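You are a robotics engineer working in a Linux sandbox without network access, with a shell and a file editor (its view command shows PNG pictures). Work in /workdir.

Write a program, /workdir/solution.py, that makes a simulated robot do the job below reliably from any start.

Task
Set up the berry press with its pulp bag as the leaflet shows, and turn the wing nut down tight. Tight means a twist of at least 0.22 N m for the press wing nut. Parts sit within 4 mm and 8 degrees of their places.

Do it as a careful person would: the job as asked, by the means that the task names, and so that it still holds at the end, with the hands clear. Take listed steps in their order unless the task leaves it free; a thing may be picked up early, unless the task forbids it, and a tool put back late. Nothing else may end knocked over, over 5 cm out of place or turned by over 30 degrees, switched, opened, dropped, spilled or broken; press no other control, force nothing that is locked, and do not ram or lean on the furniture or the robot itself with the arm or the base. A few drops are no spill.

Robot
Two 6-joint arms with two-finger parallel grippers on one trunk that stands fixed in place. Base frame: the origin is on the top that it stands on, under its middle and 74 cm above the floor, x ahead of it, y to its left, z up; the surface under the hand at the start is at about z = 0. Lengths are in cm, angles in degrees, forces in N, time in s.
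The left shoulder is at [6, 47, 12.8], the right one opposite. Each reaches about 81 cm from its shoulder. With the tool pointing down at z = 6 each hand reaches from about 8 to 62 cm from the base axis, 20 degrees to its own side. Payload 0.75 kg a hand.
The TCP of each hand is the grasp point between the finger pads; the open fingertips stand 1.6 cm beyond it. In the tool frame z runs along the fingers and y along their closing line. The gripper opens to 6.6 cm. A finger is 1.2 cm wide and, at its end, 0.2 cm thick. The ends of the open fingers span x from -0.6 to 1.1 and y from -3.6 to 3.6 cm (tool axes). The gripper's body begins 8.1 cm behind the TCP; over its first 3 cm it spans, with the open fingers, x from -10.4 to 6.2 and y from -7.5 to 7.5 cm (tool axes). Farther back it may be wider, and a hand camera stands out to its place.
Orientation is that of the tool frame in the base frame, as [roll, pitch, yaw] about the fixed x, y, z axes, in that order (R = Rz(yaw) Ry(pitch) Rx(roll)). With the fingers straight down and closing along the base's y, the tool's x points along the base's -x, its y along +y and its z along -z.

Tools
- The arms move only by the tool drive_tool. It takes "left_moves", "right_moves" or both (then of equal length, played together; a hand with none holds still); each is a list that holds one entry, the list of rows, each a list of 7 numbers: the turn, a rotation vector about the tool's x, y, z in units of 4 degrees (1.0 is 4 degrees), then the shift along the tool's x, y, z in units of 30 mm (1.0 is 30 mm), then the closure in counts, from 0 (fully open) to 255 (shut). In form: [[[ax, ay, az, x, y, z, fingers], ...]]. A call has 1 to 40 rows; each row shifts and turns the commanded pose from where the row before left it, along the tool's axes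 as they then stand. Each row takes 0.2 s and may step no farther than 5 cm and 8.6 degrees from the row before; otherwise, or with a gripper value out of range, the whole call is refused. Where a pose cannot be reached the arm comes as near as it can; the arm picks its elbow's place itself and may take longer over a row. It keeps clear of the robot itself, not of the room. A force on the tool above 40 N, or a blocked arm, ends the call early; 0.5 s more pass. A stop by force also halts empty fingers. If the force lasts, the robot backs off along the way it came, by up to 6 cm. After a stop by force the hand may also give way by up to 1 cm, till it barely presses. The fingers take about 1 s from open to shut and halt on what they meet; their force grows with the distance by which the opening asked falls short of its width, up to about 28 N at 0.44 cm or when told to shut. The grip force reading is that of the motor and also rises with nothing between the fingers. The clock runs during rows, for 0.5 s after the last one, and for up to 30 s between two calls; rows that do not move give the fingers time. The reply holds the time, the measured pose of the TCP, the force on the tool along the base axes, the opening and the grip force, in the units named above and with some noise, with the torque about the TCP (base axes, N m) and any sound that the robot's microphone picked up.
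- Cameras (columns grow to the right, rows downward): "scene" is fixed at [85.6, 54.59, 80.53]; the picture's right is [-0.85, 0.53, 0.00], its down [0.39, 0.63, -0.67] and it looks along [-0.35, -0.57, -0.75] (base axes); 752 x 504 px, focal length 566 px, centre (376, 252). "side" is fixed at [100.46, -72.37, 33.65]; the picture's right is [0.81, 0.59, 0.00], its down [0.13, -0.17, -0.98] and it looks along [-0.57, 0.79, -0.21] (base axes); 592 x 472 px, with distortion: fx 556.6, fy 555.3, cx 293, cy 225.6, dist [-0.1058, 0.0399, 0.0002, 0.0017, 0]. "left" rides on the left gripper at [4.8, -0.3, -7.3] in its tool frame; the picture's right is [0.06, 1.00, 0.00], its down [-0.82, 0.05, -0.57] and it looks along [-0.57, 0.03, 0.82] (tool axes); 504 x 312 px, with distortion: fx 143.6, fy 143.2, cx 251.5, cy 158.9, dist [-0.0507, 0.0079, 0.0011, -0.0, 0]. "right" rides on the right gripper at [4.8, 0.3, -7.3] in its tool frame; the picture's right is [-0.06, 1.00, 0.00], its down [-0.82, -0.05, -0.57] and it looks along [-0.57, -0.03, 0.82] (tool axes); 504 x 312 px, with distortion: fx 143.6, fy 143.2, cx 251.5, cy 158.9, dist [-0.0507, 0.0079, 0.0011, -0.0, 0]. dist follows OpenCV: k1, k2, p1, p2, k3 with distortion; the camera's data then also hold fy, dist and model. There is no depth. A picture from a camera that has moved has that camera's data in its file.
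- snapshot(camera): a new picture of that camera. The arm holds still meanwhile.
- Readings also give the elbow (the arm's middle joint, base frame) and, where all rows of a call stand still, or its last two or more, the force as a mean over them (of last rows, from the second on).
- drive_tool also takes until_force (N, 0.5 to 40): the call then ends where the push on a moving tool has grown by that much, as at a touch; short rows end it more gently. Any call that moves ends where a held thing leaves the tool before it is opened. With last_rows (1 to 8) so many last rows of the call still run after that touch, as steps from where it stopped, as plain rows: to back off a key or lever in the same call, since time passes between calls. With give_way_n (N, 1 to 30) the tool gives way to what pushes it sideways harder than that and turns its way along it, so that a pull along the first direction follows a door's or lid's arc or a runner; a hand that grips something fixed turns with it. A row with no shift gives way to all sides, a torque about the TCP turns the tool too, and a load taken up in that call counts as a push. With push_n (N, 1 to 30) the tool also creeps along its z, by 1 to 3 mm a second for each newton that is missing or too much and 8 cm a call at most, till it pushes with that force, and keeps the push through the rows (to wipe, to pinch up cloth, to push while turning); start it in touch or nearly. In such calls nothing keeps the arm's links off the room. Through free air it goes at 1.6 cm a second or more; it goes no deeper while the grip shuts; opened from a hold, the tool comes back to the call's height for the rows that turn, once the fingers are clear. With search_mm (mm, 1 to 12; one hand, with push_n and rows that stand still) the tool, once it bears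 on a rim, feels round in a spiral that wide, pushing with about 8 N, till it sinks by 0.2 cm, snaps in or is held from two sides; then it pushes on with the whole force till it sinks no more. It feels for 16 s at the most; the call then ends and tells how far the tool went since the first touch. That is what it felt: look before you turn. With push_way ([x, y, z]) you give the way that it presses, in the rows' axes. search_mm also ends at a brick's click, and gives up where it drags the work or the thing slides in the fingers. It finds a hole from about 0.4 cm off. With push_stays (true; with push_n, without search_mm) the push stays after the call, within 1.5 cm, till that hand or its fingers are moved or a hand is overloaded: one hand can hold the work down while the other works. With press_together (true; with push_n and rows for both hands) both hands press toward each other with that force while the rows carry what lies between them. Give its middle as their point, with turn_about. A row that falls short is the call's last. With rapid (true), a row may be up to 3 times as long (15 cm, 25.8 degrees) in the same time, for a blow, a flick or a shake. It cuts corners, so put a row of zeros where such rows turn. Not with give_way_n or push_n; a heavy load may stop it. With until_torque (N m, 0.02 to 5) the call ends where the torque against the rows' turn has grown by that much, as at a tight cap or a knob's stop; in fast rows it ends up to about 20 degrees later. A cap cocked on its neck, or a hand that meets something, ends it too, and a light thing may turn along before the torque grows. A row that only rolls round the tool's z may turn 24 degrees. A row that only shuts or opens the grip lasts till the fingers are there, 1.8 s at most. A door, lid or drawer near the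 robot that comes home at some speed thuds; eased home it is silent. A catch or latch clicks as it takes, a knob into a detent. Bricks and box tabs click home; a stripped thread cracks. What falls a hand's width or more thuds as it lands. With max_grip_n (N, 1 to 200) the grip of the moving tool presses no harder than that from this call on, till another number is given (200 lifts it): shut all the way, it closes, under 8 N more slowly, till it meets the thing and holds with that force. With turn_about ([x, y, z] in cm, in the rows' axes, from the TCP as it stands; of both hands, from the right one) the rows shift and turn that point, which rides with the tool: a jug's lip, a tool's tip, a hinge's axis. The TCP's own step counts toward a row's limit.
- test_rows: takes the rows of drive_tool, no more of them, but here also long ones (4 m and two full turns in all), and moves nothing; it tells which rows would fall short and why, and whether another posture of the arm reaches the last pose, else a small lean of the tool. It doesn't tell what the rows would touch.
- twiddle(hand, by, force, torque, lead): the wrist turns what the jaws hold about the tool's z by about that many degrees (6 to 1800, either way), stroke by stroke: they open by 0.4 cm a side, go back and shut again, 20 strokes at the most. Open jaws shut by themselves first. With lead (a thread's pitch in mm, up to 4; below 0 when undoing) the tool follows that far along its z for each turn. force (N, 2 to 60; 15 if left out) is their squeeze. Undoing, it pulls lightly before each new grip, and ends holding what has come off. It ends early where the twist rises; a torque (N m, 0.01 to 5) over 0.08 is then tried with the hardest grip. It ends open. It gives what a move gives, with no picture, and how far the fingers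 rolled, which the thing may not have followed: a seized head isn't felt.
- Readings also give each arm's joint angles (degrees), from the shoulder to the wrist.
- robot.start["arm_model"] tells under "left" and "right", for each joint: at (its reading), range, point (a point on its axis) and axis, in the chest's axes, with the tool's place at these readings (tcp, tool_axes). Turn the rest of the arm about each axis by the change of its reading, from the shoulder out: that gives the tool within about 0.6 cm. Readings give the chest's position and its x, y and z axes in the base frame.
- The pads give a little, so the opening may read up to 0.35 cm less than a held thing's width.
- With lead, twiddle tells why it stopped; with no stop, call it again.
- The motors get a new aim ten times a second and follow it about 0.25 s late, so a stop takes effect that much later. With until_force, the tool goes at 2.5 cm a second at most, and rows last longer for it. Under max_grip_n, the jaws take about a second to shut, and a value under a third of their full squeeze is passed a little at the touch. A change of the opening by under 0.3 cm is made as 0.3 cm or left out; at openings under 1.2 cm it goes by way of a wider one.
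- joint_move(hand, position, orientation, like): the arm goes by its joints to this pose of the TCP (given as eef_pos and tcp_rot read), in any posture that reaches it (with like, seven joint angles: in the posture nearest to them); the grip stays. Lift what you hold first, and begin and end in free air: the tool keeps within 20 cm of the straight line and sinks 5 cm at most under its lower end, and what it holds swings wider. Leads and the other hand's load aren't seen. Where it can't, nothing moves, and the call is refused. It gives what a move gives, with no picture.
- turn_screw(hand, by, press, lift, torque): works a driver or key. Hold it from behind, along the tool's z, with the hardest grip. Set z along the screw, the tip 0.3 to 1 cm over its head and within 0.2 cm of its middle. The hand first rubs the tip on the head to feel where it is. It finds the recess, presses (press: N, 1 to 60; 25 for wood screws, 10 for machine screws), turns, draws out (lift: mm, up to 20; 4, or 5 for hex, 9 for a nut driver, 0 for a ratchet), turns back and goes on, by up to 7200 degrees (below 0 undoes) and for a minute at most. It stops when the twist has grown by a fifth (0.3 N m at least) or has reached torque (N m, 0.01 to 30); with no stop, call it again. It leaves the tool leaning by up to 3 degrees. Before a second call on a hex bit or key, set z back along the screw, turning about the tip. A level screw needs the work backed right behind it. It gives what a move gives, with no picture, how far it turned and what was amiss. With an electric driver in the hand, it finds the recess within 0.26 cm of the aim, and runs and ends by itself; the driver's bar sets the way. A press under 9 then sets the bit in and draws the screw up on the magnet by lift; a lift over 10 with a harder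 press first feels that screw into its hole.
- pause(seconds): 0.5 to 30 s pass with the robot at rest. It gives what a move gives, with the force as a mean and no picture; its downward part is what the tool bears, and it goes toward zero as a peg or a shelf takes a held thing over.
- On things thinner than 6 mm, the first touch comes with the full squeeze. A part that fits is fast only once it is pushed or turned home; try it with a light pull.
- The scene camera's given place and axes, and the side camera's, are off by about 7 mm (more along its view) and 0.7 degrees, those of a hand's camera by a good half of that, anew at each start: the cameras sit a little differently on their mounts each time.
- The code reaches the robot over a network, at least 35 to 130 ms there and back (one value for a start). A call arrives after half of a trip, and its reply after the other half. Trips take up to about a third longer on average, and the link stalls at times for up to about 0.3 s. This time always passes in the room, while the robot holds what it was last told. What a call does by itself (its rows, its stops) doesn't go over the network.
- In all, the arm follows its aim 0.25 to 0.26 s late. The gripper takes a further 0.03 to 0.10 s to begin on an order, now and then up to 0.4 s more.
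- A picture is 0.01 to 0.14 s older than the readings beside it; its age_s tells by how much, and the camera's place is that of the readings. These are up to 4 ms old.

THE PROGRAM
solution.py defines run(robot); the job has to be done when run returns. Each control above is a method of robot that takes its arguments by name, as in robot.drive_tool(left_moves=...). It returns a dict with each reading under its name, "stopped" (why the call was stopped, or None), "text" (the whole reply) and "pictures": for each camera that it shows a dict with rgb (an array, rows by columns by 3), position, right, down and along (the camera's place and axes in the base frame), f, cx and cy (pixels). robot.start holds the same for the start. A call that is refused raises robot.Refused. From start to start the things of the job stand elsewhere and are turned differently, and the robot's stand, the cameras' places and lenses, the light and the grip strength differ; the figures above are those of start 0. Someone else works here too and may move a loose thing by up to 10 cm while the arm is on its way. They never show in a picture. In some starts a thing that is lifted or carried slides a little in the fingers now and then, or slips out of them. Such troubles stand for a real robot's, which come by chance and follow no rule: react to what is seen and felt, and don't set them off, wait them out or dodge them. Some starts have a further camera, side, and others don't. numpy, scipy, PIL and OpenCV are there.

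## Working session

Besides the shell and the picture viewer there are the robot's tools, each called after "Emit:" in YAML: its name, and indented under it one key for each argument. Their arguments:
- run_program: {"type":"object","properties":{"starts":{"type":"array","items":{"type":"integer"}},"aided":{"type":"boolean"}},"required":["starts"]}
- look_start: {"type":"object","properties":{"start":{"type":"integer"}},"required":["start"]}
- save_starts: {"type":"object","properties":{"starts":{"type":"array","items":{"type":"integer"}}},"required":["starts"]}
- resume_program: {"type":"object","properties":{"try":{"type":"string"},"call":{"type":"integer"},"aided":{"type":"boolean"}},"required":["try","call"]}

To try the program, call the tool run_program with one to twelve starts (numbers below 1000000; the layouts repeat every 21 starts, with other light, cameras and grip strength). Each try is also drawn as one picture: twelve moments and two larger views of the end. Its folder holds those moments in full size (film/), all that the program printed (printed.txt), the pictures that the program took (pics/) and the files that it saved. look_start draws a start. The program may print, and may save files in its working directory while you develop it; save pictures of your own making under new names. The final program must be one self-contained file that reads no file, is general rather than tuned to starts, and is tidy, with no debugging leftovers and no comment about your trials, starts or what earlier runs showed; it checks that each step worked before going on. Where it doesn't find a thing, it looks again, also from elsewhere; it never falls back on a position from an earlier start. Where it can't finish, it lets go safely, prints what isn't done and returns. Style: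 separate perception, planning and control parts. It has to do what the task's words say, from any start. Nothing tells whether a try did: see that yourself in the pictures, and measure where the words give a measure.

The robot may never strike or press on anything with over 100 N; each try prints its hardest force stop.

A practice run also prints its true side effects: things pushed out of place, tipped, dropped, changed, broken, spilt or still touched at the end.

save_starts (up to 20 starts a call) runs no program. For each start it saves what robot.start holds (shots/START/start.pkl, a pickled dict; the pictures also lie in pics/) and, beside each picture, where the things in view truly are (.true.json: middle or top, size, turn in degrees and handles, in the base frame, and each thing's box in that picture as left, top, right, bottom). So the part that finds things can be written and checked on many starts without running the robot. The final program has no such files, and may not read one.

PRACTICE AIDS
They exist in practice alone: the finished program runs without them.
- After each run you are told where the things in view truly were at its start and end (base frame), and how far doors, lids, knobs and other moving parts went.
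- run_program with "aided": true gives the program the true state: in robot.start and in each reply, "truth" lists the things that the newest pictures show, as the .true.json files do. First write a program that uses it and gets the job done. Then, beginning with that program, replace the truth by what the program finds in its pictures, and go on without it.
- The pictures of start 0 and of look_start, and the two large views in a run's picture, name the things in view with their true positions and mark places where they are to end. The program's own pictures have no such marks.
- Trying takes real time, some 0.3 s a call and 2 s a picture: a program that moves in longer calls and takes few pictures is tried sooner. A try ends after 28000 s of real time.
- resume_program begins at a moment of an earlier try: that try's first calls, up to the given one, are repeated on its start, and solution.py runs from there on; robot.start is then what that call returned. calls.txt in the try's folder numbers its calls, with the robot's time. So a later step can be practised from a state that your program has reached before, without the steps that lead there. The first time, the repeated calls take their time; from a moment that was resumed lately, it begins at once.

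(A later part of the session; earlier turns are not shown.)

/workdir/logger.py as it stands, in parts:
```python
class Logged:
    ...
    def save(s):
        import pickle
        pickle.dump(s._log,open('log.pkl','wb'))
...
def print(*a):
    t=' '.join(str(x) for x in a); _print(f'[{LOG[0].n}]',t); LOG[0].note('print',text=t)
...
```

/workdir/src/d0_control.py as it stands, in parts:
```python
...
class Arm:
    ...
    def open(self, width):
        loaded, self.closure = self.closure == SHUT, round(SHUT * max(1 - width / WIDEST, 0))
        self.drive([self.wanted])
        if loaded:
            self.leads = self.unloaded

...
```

Emit:
run_program:
  starts: [1011,1012,1013,1014,1015,1016,1017,1018,1019,1020,1021,1022]

```text
start 1011: the program ran to its end; ended at 1251 s after 1066 calls; force stops 0; side effects: none; picture: runs/048_start1011/film.png
truly, at the start (base frame, cm): berry press base middle [40.7, 0.8, 9.3], turned 93.0 degrees; drain grate middle [54.8, -10.0, 2.2], turned 93.0 degrees; berry pulp bag middle [60.0, -25.3, 2.9], turned 92.0 degrees; slatted press drum middle [40.6, -25.4, 4.4], turned 153.0 degrees; half-round press plate middle [32.7, 17.3, 2.5], turned 93.0 degrees; press block middle [37.3, 26.8, 1.9], turned 95.0 degrees; half-round press plate middle [42.9, 17.9, 2.5], turned -87.0 degrees; press block middle [26.1, 29.7, 1.9], turned 19.0 degrees; press yoke middle [54.0, 20.7, 2.2], turned -6.0 degrees; thrust ring middle [62.8, -0.2, 1.0], turned -90.0 degrees; press wing nut middle [59.0, 27.4, 2.3], turned 161.0 degrees; leaflet middle [18.9, -0.5, 14.2], turned 93.0 degrees; project board middle [35.2, 0.4, 0.5], turned 93.0 degrees
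truly, at the end (base frame, cm): berry press base middle [40.7, 0.7, 9.3], turned 93.0 degrees; berry pulp bag middle [40.6, 0.6, 6.3], turned 77.0 degrees; slatted press drum middle [40.7, 0.7, 7.2], turned 107.0 degrees; half-round press plate middle [38.1, 0.6, 9.9], turned 93.0 degrees; press block middle [40.4, 2.8, 11.9], turned -87.0 degrees; half-round press plate middle [43.3, 0.9, 9.9], turned -86.0 degrees; press block middle [40.7, -1.3, 11.9], turned 93.0 degrees; press yoke middle [40.7, 0.8, 13.6], turned -86.0 degrees; thrust ring middle [40.7, 0.7, 15.4], turned -25.0 degrees; press wing nut middle [40.7, 0.7, 17.3], turned 60.0 degrees; project board middle [35.2, 0.4, 0.5], turned 93.0 degrees; leaflet middle [18.9, -0.5, 14.2], turned 93.0 degrees
The press is set up and its wing nut is tight.

start 1012: the program ran to its end; ended at 1501 s after 1209 calls; force stops 0; side effects: none; picture: runs/048_start1012/film.png
truly, at the start (base frame, cm): berry press base middle [41.3, -1.9, 9.3], turned 91.0 degrees; drain grate middle [54.9, -13.2, 2.2], turned 91.0 degrees; berry pulp bag middle [58.1, -27.9, 2.9], turned -178.0 degrees; slatted press drum middle [38.1, -23.0, 4.4], turned 91.0 degrees; half-round press plate middle [33.9, 14.9, 2.5], turned 91.0 degrees; press block middle [38.9, 24.2, 1.9], turned 93.0 degrees; half-round press plate middle [44.1, 15.1, 2.5], turned -89.0 degrees; press block middle [57.8, 23.3, 1.9], turned 91.0 degrees; press yoke middle [60.0, 16.6, 2.2], turned -136.0 degrees; thrust ring middle [54.8, -3.2, 1.4], turned -38.0 degrees; press wing nut middle [55.2, 27.8, 2.3], turned 173.0 degrees; leaflet middle [19.4, -2.3, 14.2], turned 91.0 degrees; project board middle [35.8, -2.0,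 0.5], turned 91.0 degrees
truly, at the end (base frame, cm): berry press base middle [41.3, -2.0, 9.3], turned 91.0 degrees; berry pulp bag middle [41.1, -1.9, 6.3], turned -92.0 degrees; slatted press drum middle [41.2, -2.0, 7.2], turned 48.0 degrees; half-round press plate middle [38.7, -2.0, 9.9], turned 91.0 degrees; press block middle [41.4, 0.1, 11.9], turned -89.0 degrees; half-round press plate middle [44.0, -1.9, 9.9], turned -89.0 degrees; press block middle [41.3, -4.0, 11.9], turned -88.0 degrees; press yoke middle [41.3, -1.9, 13.6], turned -90.0 degrees; thrust ring middle [41.3, -2.0, 15.4], turned -69.0 degrees; press wing nut middle [41.3, -2.0, 17.3], turned 69.0 degrees; project board middle [35.8, -2.1, 0.5], turned 91.0 degrees; leaflet middle [19.4, -2.3, 14.2], turned 91.0 degrees
Setback: the right hand is blocked
The press is set up and its wing nut is tight.

start 1013: the program ran to its end; ended at 1300 s after 1066 calls; force stops 0; side effects: none; picture: runs/048_start1013/film.png
truly, at the start (base frame, cm): berry press base middle [43.2, -4.7, 9.3], turned 98.0 degrees; drain grate middle [62.2, -13.3, 2.2], turned -153.0 degrees; berry pulp bag middle [62.2, -33.5, 2.9], turned -148.0 degrees; slatted press drum middle [42.8, -26.0, 4.4], turned 98.0 degrees; half-round press plate middle [33.6, 11.0, 2.5], turned 98.0 degrees; press block middle [37.3, 20.9, 1.9], turned 100.0 degrees; half-round press plate middle [43.7, 12.5, 2.5], turned -82.0 degrees; press block middle [36.1, 28.2, 1.9], turned -92.0 degrees; press yoke middle [57.5, 28.3, 2.2], turned -80.0 degrees; thrust ring middle [63.5, 14.2, 0.5], turned -49.0 degrees; press wing nut middle [46.7, 24.7, 2.3], turned 17.0 degrees; leaflet middle [21.5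, -8.0, 14.2], turned 98.0 degrees; project board middle [37.7, -5.5, 0.5], turned 98.0 degrees
truly, at the end (base frame, cm): berry press base middle [43.1, -4.8, 9.3], turned 98.0 degrees; berry pulp bag middle [43.2, -4.8, 6.3], turned -87.0 degrees; slatted press drum middle [43.1, -4.8, 7.2], turned 26.0 degrees; half-round press plate middle [40.4, -5.2, 9.9], turned 99.0 degrees; press block middle [43.4, -6.9, 11.9], turned 99.0 degrees; half-round press plate middle [45.7, -4.4, 9.9], turned -82.0 degrees; press block middle [42.9, -2.7, 11.9], turned -81.0 degrees; press yoke middle [43.1, -4.7, 13.6], turned -81.0 degrees; thrust ring middle [43.1, -4.7, 15.4], turned -138.0 degrees; press wing nut middle [43.1, -4.8, 17.3], turned -113.0 degrees; leaflet middle [21.5, -8.0, 14.2], turned 98.0 degrees; project board middle [37.7, -5.6, 0.5], turned 98.0 degrees
Setback: the left hand is empty
The press is set up and its wing nut is tight.

start 1014: the program ran to its end; ended at 1467 s after 1133 calls; force stops 0; side effects: none; picture: runs/048_start1014/film.png
truly, at the start (base frame, cm): berry press base middle [43.3, -4.3, 9.3], turned 83.0 degrees; drain grate middle [60.4, -5.7, 2.2], turned 151.0 degrees; berry pulp bag middle [51.2, -34.2, 2.9], turned -83.0 degrees; slatted press drum middle [37.1, -24.6, 4.4], turned 83.0 degrees; half-round press plate middle [38.4, 13.5, 2.5], turned 83.0 degrees; press block middle [44.7, 22.0, 1.9], turned 85.0 degrees; half-round press plate middle [48.6, 12.2, 2.5], turned -97.0 degrees; press block middle [34.8, 26.7, 1.9], turned -163.0 degrees; press yoke middle [61.7, 20.9, 2.2], turned 19.0 degrees; thrust ring middle [53.6, 25.6, 1.4], turned -158.0 degrees; press wing nut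 middle [64.1, 6.8, 2.3], turned -122.0 degrees; leaflet middle [21.6, -1.4, 14.2], turned 83.0 degrees; project board middle [37.8, -3.6, 0.5], turned 83.0 degrees
truly, at the end (base frame, cm): berry press base middle [43.3, -4.3, 9.3], turned 82.0 degrees; berry pulp bag middle [43.4, -4.4, 6.3], turned -134.0 degrees; slatted press drum middle [43.3, -4.1, 7.2], turned 44.0 degrees; half-round press plate middle [40.6, -3.9, 9.9], turned 83.0 degrees; press block middle [43.0, -6.4, 11.9], turned -98.0 degrees; half-round press plate middle [45.9, -4.6, 9.9], turned -97.0 degrees; press block middle [43.5, -2.2, 11.9], turned -97.0 degrees; press yoke middle [43.3, -4.1, 13.6], turned -98.0 degrees; thrust ring middle [43.3, -4.2, 15.4], turned -110.0 degrees; press wing nut middle [43.3, -4.3, 17.3], turned -155.0 degrees; project board middle [37.8, -3.6, 0.5], turned 83.0 degrees; leaflet middle [21.6, -1.4, 14.2], turned 83.0 degrees
The press is set up and its wing nut is tight.

start 1015: the program ran to its end; ended at 1475 s after 1117 calls; force stops 0; side effects: none; picture: runs/048_start1015/film.png
truly, at the start (base frame, cm): berry press base middle [42.9, -2.3, 9.3], turned 87.0 degrees; drain grate middle [58.0, -14.7, 2.2], turned -82.0 degrees; berry pulp bag middle [52.6, -36.7, 2.9], turned 95.0 degrees; slatted press drum middle [38.3, -23.1, 4.4], turned 87.0 degrees; half-round press plate middle [36.7, 15.0, 2.5], turned 87.0 degrees; press block middle [42.3, 23.9, 1.9], turned 89.0 degrees; half-round press plate middle [49.9, 14.8, 2.5], turned 113.0 degrees; press block middle [34.3, 26.9, 1.9], turned 5.0 degrees; press yoke middle [60.6, 18.4, 2.2], turned -47.0 degrees; thrust ring middle [64.9, 3.0, 1.1],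 turned -39.0 degrees; press wing nut middle [53.5, 34.0, 1.3], turned 40.0 degrees; leaflet middle [21.0, -1.2, 14.2], turned 87.0 degrees; project board middle [37.4, -2.1, 0.5], turned 87.0 degrees
truly, at the end (base frame, cm): berry press base middle [42.9, -2.4, 9.3], turned 87.0 degrees; berry pulp bag middle [43.0, -2.3, 6.3], turned 78.0 degrees; slatted press drum middle [42.8, -2.3, 7.2], turned 37.0 degrees; half-round press plate middle [45.6, -2.5, 9.9], turned -93.0 degrees; press block middle [42.7, -4.5, 11.9], turned 87.0 degrees; half-round press plate middle [40.2, -2.2, 9.9], turned 87.0 degrees; press block middle [43.1, -0.4, 11.9], turned 87.0 degrees; press yoke middle [42.9, -2.4, 13.6], turned -93.0 degrees; thrust ring middle [42.9, -2.3, 15.4], turned -106.0 degrees; press wing nut middle [42.9, -2.4, 17.3], turned -127.0 degrees; project board middle [37.4, -2.1, 0.5], turned 87.0 degrees; leaflet middle [21.0, -1.2, 14.2], turned 87.0 degrees
The press is set up and its wing nut is tight.

start 1016: the program ran to its end; ended at 1328 s after 1116 calls; force stops 0; side effects: none; picture: runs/048_start1016/film.png
truly, at the start (base frame, cm): berry press base middle [40.7, -3.1, 9.3], turned 85.0 degrees; drain grate middle [53.2, -15.6, 2.2], turned 85.0 degrees; berry pulp bag middle [50.9, -37.1, 2.9], turned -64.0 degrees; slatted press drum middle [35.5, -23.7, 4.4], turned 85.0 degrees; half-round press plate middle [39.3, 15.8, 2.5], turned 14.0 degrees; press block middle [40.8, 23.2, 1.9], turned 87.0 degrees; half-round press plate middle [63.0, 21.2, 2.5], turned 81.0 degrees; press block middle [32.0, 28.1, 1.9], turned -95.0 degrees; press yoke middle [59.7, 10.0, 2.2], turned 59.0 degrees; thrust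 ring middle [59.0, -4.0, 1.4], turned -119.0 degrees; press wing nut middle [54.6, 29.1, 2.3], turned -31.0 degrees; leaflet middle [18.9, -1.3, 14.2], turned 85.0 degrees; project board middle [35.2, -2.6, 0.5], turned 85.0 degrees
truly, at the end (base frame, cm): berry press base middle [40.7, -3.1, 9.3], turned 85.0 degrees; berry pulp bag middle [40.8, -3.1, 6.3], turned 158.0 degrees; slatted press drum middle [40.7, -3.1, 7.2], turned 91.0 degrees; half-round press plate middle [38.0, -2.9, 9.9], turned 85.0 degrees; press block middle [40.5, -5.3, 11.9], turned 85.0 degrees; half-round press plate middle [43.5, -3.4, 9.9], turned -95.0 degrees; press block middle [40.9, -1.0, 11.9], turned 85.0 degrees; press yoke middle [40.8, -3.1, 13.6], turned 84.0 degrees; thrust ring middle [40.7, -3.2, 15.4], turned -107.0 degrees; press wing nut middle [40.7, -3.1, 17.3], turned -118.0 degrees; project board middle [35.2, -2.6, 0.5], turned 85.0 degrees; leaflet middle [18.9, -1.3, 14.2], turned 85.0 degrees
Setback: the block isn't where it was
The press is set up and its wing nut is tight.

start 1017: the program ran to its end; ended at 1272 s after 1045 calls; force stops 0; side effects: none; picture: runs/048_start1017/film.png
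truly, at the start (base frame, cm): berry press base middle [43.4, 1.0, 9.3], turned 93.0 degrees; drain grate middle [59.5, -2.0, 2.2], turned 110.0 degrees; berry pulp bag middle [57.3, -33.1, 2.8], turned -135.0 degrees; slatted press drum middle [41.0, -20.2, 4.4], turned 93.0 degrees; half-round press plate middle [35.4, 17.6, 2.5], turned 93.0 degrees; press block middle [38.9, 28.8, 1.9], turned -63.0 degrees; half-round press plate middle [52.3, 23.8, 2.5], turned 91.0 degrees; press block middle [60.9, 31.4, 1.9], turned -154.0 degrees; press yoke middle [52.1, 36.8, 1.9], turned -166.0 degrees; thrust ring middle [56.6, 14.5, 1.4], turned -155.0 degrees; press wing nut middle [62.2, 13.9, 2.3], turned 86.0 degrees; leaflet middle [21.6, -0.1, 14.2], turned 93.0 degrees; project board middle [37.9, 0.7, 0.5], turned 93.0 degrees
truly, at the end (base frame, cm): berry press base middle [43.4, 1.0, 9.3], turned 93.0 degrees; berry pulp bag middle [43.5, 0.9, 6.3], turned -51.0 degrees; slatted press drum middle [43.5, 0.9, 7.2], turned 5.0 degrees; half-round press plate middle [46.2, 1.1, 9.9], turned -87.0 degrees; press block middle [43.5, -1.2, 11.9], turned 94.0 degrees; half-round press plate middle [40.9, 0.8, 9.9], turned 94.0 degrees; press block middle [43.4, 2.9, 11.9], turned -87.0 degrees; press yoke middle [43.5, 1.0, 13.6], turned 93.0 degrees; thrust ring middle [43.4, 1.0, 15.4], turned 154.0 degrees; press wing nut middle [43.4, 1.0, 17.3], turned 54.0 degrees; leaflet middle [21.6, -0.1, 14.2], turned 93.0 degrees; project board middle [37.9, 0.7, 0.5], turned 93.0 degrees
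The press is set up and its wing nut is tight.

start 1018: the program ran to its end; ended at 1395 s after 1095 calls; force stops 0; side effects: none; picture: runs/048_start1018/film.png
truly, at the start (base frame, cm): berry press base middle [46.0, -2.2, 9.3], turned 83.0 degrees; drain grate middle [61.3, -9.2, 2.2], turned 158.0 degrees; berry pulp bag middle [57.2, -35.0, 2.9], turned 49.0 degrees; slatted press drum middle [39.8, -22.5, 4.4], turned 83.0 degrees; half-round press plate middle [41.1, 15.6, 2.5], turned 83.0 degrees; press block middle [47.4, 24.1, 1.9], turned 85.0 degrees; half-round press plate middle [51.3, 14.3, 2.5], turned -97.0 degrees; press block middle [43.9, 30.9, 1.9], turned 69.0 degrees; press yoke middle [62.5, 6.1, 2.2], turned -126.0 degrees; thrust ring middle [67.8, 24.0, 1.4], turned 81.0 degrees; press wing nut middle [60.2, 30.1, 2.3], turned 125.0 degrees; leaflet middle [24.3, 0.7, 14.2], turned 83.0 degrees; project board middle [40.6, -1.5, 0.5], turned 83.0 degrees
truly, at the end (base frame, cm): berry press base middle [46.1, -2.2, 9.3], turned 82.0 degrees; berry pulp bag middle [45.9, -2.2, 6.3], turned 109.0 degrees; slatted press drum middle [46.1, -2.3, 7.2], turned 10.0 degrees; half-round press plate middle [43.5, -1.9, 9.9], turned 83.0 degrees; press block middle [45.8, -4.3, 11.9], turned -97.0 degrees; half-round press plate middle [48.8, -2.5, 9.9], turned -97.0 degrees; press block middle [46.4, -0.1, 11.9], turned -97.0 degrees; press yoke middle [46.2, -2.2, 13.6], turned -98.0 degrees; thrust ring middle [46.0, -2.1, 15.4], turned 45.0 degrees; press wing nut middle [46.1, -2.2, 17.3], turned 73.0 degrees; leaflet middle [24.3, 0.6, 14.2], turned 83.0 degrees; project board middle [40.6, -1.5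, 0.5], turned 83.0 degrees
Setback: the left hand is empty
Setback: the yoke isn't where it was
The press is set up and its wing nut is tight.

start 1019: the program ran to its end; ended at 1233 s after 999 calls; force stops 0; side effects: none; picture: runs/048_start1019/film.png
truly, at the start (base frame, cm): berry press base middle [44.7, -0.2, 9.3], turned 89.0 degrees; drain grate middle [62.7, -3.9, 2.2], turned -9.0 degrees; berry pulp bag middle [55.7, -29.7, 2.9], turned -151.0 degrees; slatted press drum middle [41.0, -21.2, 4.4], turned 89.0 degrees; half-round press plate middle [37.8, 16.9, 2.5], turned 89.0 degrees; press block middle [43.0, 26.0, 1.9], turned 91.0 degrees; half-round press plate middle [48.0, 16.8, 2.5], turned -91.0 degrees; press block middle [37.7, 33.7, 1.9], turned 34.0 degrees; press yoke middle [61.3, 14.9, 2.2], turned -165.0 degrees; thrust ring middle [62.4, 33.4, 1.4], turned -63.0 degrees; press wing nut middle [60.0, 22.7, 2.3], turned -45.0 degrees; leaflet middle [22.8, 0.0, 14.2], turned 89.0 degrees; project board middle [39.2, -0.1, 0.5], turned 89.0 degrees
truly, at the end (base frame, cm): berry press base middle [44.7, -0.2, 9.3], turned 89.0 degrees; berry pulp bag middle [44.8, -0.2, 6.3], turned -123.0 degrees; slatted press drum middle [44.7, -0.2, 7.2], turned 9.0 degrees; half-round press plate middle [42.1, -0.1, 9.9], turned 89.0 degrees; press block middle [44.6, -2.3, 11.9], turned 90.0 degrees; half-round press plate middle [47.4, -0.2, 9.9], turned -91.0 degrees; press block middle [44.7, 2.0, 11.9], turned 90.0 degrees; press yoke middle [44.6, -0.2, 13.6], turned 89.0 degrees; thrust ring middle [44.7, -0.1, 15.4], turned -174.0 degrees; press wing nut middle [44.7, -0.2, 17.3], turned -124.0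 degrees; leaflet middle [22.9, 0.0, 14.2], turned 89.0 degrees; project board middle [39.2, -0.1, 0.5], turned 89.0 degrees
The press is set up and its wing nut is tight.

start 1020: the program ran to its end; ended at 1362 s after 1092 calls; force stops 0; side effects: none; picture: runs/048_start1020/film.png
truly, at the start (base frame, cm): berry press base middle [42.9, -2.9, 9.3], turned 89.0 degrees; drain grate middle [56.3, -14.5, 2.2], turned 89.0 degrees; berry pulp bag middle [58.8, -29.4, 2.9], turned 28.0 degrees; slatted press drum middle [40.2, -28.3, 4.4], turned 110.0 degrees; half-round press plate middle [36.0, 14.2, 2.5], turned 89.0 degrees; press block middle [31.6, 24.4, 1.9], turned 99.0 degrees; half-round press plate middle [44.8, 29.9, 2.5], turned -16.0 degrees; press block middle [57.7, 19.0, 1.9], turned -169.0 degrees; press yoke middle [59.9, -2.8, 2.2], turned -176.0 degrees; thrust ring middle [49.9, 9.3, 1.4], turned -118.0 degrees; press wing nut middle [57.0, 28.2, 2.3], turned 171.0 degrees; leaflet middle [21.0, -2.6, 14.2], turned 89.0 degrees; project board middle [37.4, -2.8, 0.5], turned 89.0 degrees
truly, at the end (base frame, cm): berry press base middle [42.9, -2.9, 9.3], turned 89.0 degrees; berry pulp bag middle [42.6, -2.8, 6.3], turned 85.0 degrees; slatted press drum middle [43.0, -2.7, 7.2], turned 66.0 degrees; half-round press plate middle [45.5, -2.9, 9.9], turned -91.0 degrees; press block middle [42.8, -4.9, 11.9], turned 90.0 degrees; half-round press plate middle [40.2, -2.8, 9.9], turned 89.0 degrees; press block middle [42.9, -0.7, 11.9], turned -90.0 degrees; press yoke middle [42.9, -3.0, 13.6], turned -91.0 degrees; thrust ring middle [42.9, -2.9, 15.4], turned -108.0 degrees; press wing nut middle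 [42.9, -2.9, 17.3], turned 76.0 degrees; project board middle [37.4, -2.8, 0.5], turned 89.0 degrees; leaflet middle [21.0, -2.6, 14.2], turned 89.0 degrees
The press is set up and its wing nut is tight.

start 1021: the program ran to its end; ended at 1372 s after 1140 calls; force stops 0; side effects: none; picture: runs/048_start1021/film.png
truly, at the start (base frame, cm): berry press base middle [39.2, -1.1, 9.3], turned 87.0 degrees; drain grate middle [52.1, -13.2, 2.2], turned 87.0 degrees; berry pulp bag middle [50.3, -31.0, 2.9], turned 98.0 degrees; slatted press drum middle [34.7, -21.9, 4.4], turned 87.0 degrees; half-round press plate middle [32.9, 16.3, 2.5], turned 87.0 degrees; press block middle [38.4, 25.2, 1.9], turned 89.0 degrees; half-round press plate middle [43.1, 15.8, 2.5], turned -93.0 degrees; press block middle [38.7, 30.2, 1.9], turned 85.0 degrees; press yoke middle [54.9, 11.5, 2.2], turned 137.0 degrees; thrust ring middle [60.2, 0.2, 1.4], turned -43.0 degrees; press wing nut middle [59.3, 30.7, 2.3], turned -107.0 degrees; leaflet middle [17.3, 0.0, 14.2], turned 87.0 degrees; project board middle [33.7, -0.8, 0.5], turned 87.0 degrees
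truly, at the end (base frame, cm): berry press base middle [39.2, -1.0, 9.3], turned 87.0 degrees; berry pulp bag middle [39.2, -1.1, 6.3], turned 89.0 degrees; slatted press drum middle [39.1, -1.0, 7.2], turned 10.0 degrees; half-round press plate middle [36.6, -0.8, 9.9], turned 87.0 degrees; press block middle [39.1, -3.0, 11.9], turned -93.0 degrees; half-round press plate middle [41.9, -1.1, 9.9], turned -93.0 degrees; press block middle [39.4, 1.1, 11.9], turned -93.0 degrees; press yoke middle [39.1, -1.0, 13.6], turned 87.0 degrees; thrust ring middle [39.2, -1.0, 15.4], turned -83.0 degrees; press wing nut middle [39.2, -1.0, 17.3], turned 55.0 degrees; project board middle [33.7, -0.8, 0.5], turned 87.0 degrees; leaflet middle [17.3, 0.0, 14.2], turned 87.0 degrees
Setback: the right hand is empty
Setback: the left hand is empty
The press is set up and its wing nut is tight.

start 1022: the program ran to its end; ended at 1501 s after 1165 calls; force stops 0; side effects: none; picture: runs/048_start1022/film.png
truly, at the start (base frame, cm): berry press base middle [45.7, -3.8, 9.3], turned 85.0 degrees; drain grate middle [61.6, -8.3, 2.2], turned -104.0 degrees; berry pulp bag middle [60.8, -35.7, 2.9], turned 101.0 degrees; slatted press drum middle [41.9, -24.7, 4.4], turned 180.0 degrees; half-round press plate middle [40.0, 13.7, 2.5], turned 85.0 degrees; press block middle [41.6, 22.2, 1.9], turned 91.0 degrees; half-round press plate middle [50.2, 12.9, 2.5], turned -95.0 degrees; press block middle [44.1, 29.6, 1.9], turned 180.0 degrees; press yoke middle [63.9, 8.3, 2.2], turned -118.0 degrees; thrust ring middle [49.4, -15.1, 1.4], turned -8.0 degrees; press wing nut middle [62.4, 28.8, 2.3], turned 17.0 degrees; leaflet middle [23.9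, -2.0, 14.2], turned 85.0 degrees; project board middle [40.2, -3.3, 0.5], turned 85.0 degrees
truly, at the end (base frame, cm): berry press base middle [45.7, -3.8, 9.3], turned 85.0 degrees; berry pulp bag middle [45.7, -3.7, 6.3], turned -174.0 degrees; slatted press drum middle [45.7, -3.7, 7.2], turned 136.0 degrees; half-round press plate middle [43.0, -3.5, 9.9], turned 85.0 degrees; press block middle [45.5, -5.8, 11.9], turned 86.0 degrees; half-round press plate middle [48.4, -3.9, 9.9], turned -94.0 degrees; press block middle [45.9, -1.7, 11.9], turned -94.0 degrees; press yoke middle [45.7, -3.7, 13.6], turned -95.0 degrees; thrust ring middle [45.8, -3.7, 15.4], turned -34.0 degrees; press wing nut middle [45.7, -3.8, 17.3], turned -92.0 degrees; leaflet middle [23.9, -2.0, 14.2], turned 85.0 degrees; project board middle [40.2, -3.4, 0.5], turned 85.0 degrees
Setback: the left hand is empty
Setback: the left hand is empty
The press is set up and its wing nut is tight.
```

```bash
cd /workdir && ls runs/048_start1020 runs/048_start1020/film; cat ck.py; tail -30 runs/048_start1020/calls.txt | cut -c1-200
```

```text
runs/048_start1020:
calls.txt
film
film.png
pics
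printed.txt
solution.py

runs/048_start1020/film:
00_0s.png
01_302s.png
02_471s.png
03_649s.png
04_719s.png
05_803s.png
06_842s.png
07_893s.png
08_982s.png
09_1162s.png
10_1310s.png
11_1362s.png
"""ck.py prefix: true end state and events of logged runs"""
from dev import *
for run in sorted(glob.glob(f'runs/{sys.argv[1]}*')):
    L=loadlog(os.path.basename(run)); T=[d['truth'] for name,k,d in L if name=='snapshot' and k['camera']=='scene' and d.get('truth')]
    P=[d['text'] for name,k,d in L if k=='print']; s=''
    if T:
        T=T[-1]; b=[u for u in T if 'base' in u['name']][0]; B=flat_pose(*b['centre'][:2],.9,b['yaw'])
        for kind in STEPS:
            for u in T:
                if NAMES[u['name']]!=kind.name: continue
                c=apply(inv(B),u['centre']); d=min((c-apply(S,kind.mesh.centre)+(S[:3,3]*[0,1,0] if kind is PLATE else 0) for S in kind.seats),key=np.linalg.norm)
                if kind is NUT: d[2]+=THREAD_TOP-15
                y=wrap(u['yaw']-b['yaw'],180) if kind in(PLATE,BLOCK,YOKE) else 0
                s+=f" {kind.name[:2]} {np.linalg.norm(d):.2f}"+(f"/{y:.0f}" if abs(y)>1.5 else '')+(f"/t{u['tilt']}" if u['tilt']>1 else '')+'!!'*int(np.linalg.norm(d)>.33 or abs(y)>6)
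    st=[p for p in P if p.startswith('stroke')]
    print(run[5:],s,'| grasps',sum(p.startswith('grasp') for p in P),'air',sum(p.startswith('grasp') and 'AIR' in p for p in P),'setb',sum(p.startswith('Setb') for p in P),'finds',sum(p.startswith(' find') for p in P),'strokes',len(st),st[-1][7:] if st else '')
1063 1330.7 s drive_tool
1064 1331.7 s drive_tool
1065 1332.7 s drive_tool
1066 1333.7 s drive_tool
1067 1334.7 s drive_tool
1068 1335.7 s drive_tool
1069 1336.6 s drive_tool
1070 1337.6 s drive_tool
1071 1338.7 s drive_tool
1072 1339.7 s drive_tool
1073 1340.7 s drive_tool
1074 1341.7 s drive_tool
1075 1342.7 s drive_tool
1076 1343.7 s drive_tool
1077 1344.7 s drive_tool
1078 1345.9 s drive_tool
1079 1346.9 s drive_tool
1080 1347.9 s drive_tool
1081 1348.9 s drive_tool
1082 1350.3 s drive_tool
1083 1352.3 s drive_tool
1084 1352.4 s snapshot
1085 1352.5 s snapshot
1086 1352.8 s snapshot
1087 1360.1 s drive_tool
1088 1361.1 s drive_tool
1089 1361.2 s snapshot
1090 1361.3 s snapshot
1091 1361.4 s snapshot
1092 1361.5 s snapshot
```

```bash
cd /workdir && cat > ends.py <<'EOF'
"""ends.py: seat errors from the true end poses (typed in from the run replies) on stdin"""
import sys, numpy as np
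for line in sys.stdin:
    name,*f=line.split('|'); f=[np.array(x.split(),float) for x in f]
    if not f: continue
    b=f[0]; a=np.radians(b[2]); R=np.array([[np.cos(a),np.sin(a)],[-np.sin(a),np.cos(a)]]); o=[]
    for kind,p in zip('bag drum plate block plate block yoke ring nut'.split(),f[1:]):
        c=np.abs(R@(p[:2]-b[:2]))-{'plate':(0,2.66),'block':(2.1,0)}.get(kind,(0,0))
        o.append((np.hypot(*c),kind,abs((p[2]-b[2]+90)%180-90) if len(p)>2 else 0))
    print(name,'worst %.2f cm (%s)'%max(o)[:2],'worst turn %d deg'%max(x[2] for x in o))
EOF
python ends.py <<'EOF'
1011|40.7 0.7 93|40.6 0.6|40.7 0.7|38.1 0.6 93|40.4 2.8 -87|43.3 0.9 -86|40.7 -1.3 93|40.7 0.8 -86|40.7 0.7|40.7 0.7
1012|41.3 -2.0 91|41.1 -1.9|41.2 -2.0|38.7 -2.0 91|41.4 0.1 -89|44.0 -1.9 -89|41.3 -4.0 -88|41.3 -1.9 -90|41.3 -2.0|41.3 -2.0
1013|43.1 -4.8 98|43.2 -4.8|43.1 -4.8|40.4 -5.2 99|43.4 -6.9 99|45.7 -4.4 -82|42.9 -2.7 -81|43.1 -4.7 -81|43.1 -4.7|43.1 -4.8
1014|43.3 -4.3 82|43.4 -4.4|43.3 -4.1|40.6 -3.9 83|43.0 -6.4 -98|45.9 -4.6 -97|43.5 -2.2 -97|43.3 -4.1 -98|43.3 -4.2|43.3 -4.3
1015|42.9 -2.4 87|43.0 -2.3|42.8 -2.3|45.6 -2.5 -93|42.7 -4.5 87|40.2 -2.2 87|43.1 -0.4 87|42.9 -2.4 -93|42.9 -2.3|42.9 -2.4
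1016|40.7 -3.1 85|40.8 -3.1|40.7 -3.1|38.0 -2.9 85|40.5 -5.3 85|43.5 -3.4 -95|40.9 -1.0 85|40.8 -3.1 84|40.7 -3.2|40.7 -3.1
1017|43.4 1.0 93|43.5 0.9|43.5 0.9|46.2 1.1 -87|43.5 -1.2 94|40.9 0.8 94|43.4 2.9 -87|43.5 1.0 93|43.4 1.0|43.4 1.0
1018|46.1 -2.2 82|45.9 -2.2|46.1 -2.3|43.5 -1.9 83|45.8 -4.3 -97|48.8 -2.5 -97|46.4 -0.1 -97|46.2 -2.2 -98|46.0 -2.1|46.1 -2.2
1019|44.7 -0.2 89|44.8 -0.2|44.7 -0.2|42.1 -0.1 89|44.6 -2.3 90|47.4 -0.2 -91|44.7 2.0 90|44.6 -0.2 89|44.7 -0.1|44.7 -0.2
1020|42.9 -2.9 89|42.6 -2.8|43.0 -2.7|45.5 -2.9 -91|42.8 -4.9 90|40.2 -2.8 89|42.9 -0.7 -90|42.9 -3.0 -91|42.9 -2.9|42.9 -2.9
1021|39.2 -1.0 87|39.2 -1.1|39.1 -1.0|36.6 -0.8 87|39.1 -3.0 -93|41.9 -1.1 -93|39.4 1.1 -93|39.1 -1.0 87|39.2 -1.0|39.2 -1.0
1022|45.7 -3.8 85|45.7 -3.7|45.7 -3.7|43.0 -3.5 85|45.5 -5.8 86|48.4 -3.9 -94|45.9 -1.7 -94|45.7 -3.7 -95|45.8 -3.7|45.7 -3.8
EOF
python - <<'EOF'
import glob
from PIL import Image, ImageDraw
fs=sorted(glob.glob('runs/048_start*/film.png')); W=Image.new('RGB',(4*480,3*300))
for k,f in enumerate(fs):
    im=Image.open(f); c=im.crop((0,im.height-400,640,im.height)).resize((480,300)); ImageDraw.Draw(c).text((4,4),f[14:18],fill='yellow'); W.paste(c,(k%4*480,k//4*300))
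W.save('tmp/a.png')
EOF
```

```text
1011 worst 0.19 cm (block) worst turn 1 deg
1012 worst 0.22 cm (bag) worst turn 1 deg
1013 worst 0.10 cm (bag) worst turn 1 deg
1014 worst 0.20 cm (yoke) worst turn 1 deg
1015 worst 0.14 cm (drum) worst turn 0 deg
1016 worst 0.16 cm (plate) worst turn 1 deg
1017 worst 0.23 cm (block) worst turn 1 deg
1018 worst 0.20 cm (bag) worst turn 1 deg
1019 worst 0.11 cm (block) worst turn 1 deg
1020 worst 0.32 cm (bag) worst turn 1 deg
1021 worst 0.10 cm (yoke) worst turn 0 deg
1022 worst 0.14 cm (ring) worst turn 1 deg
```

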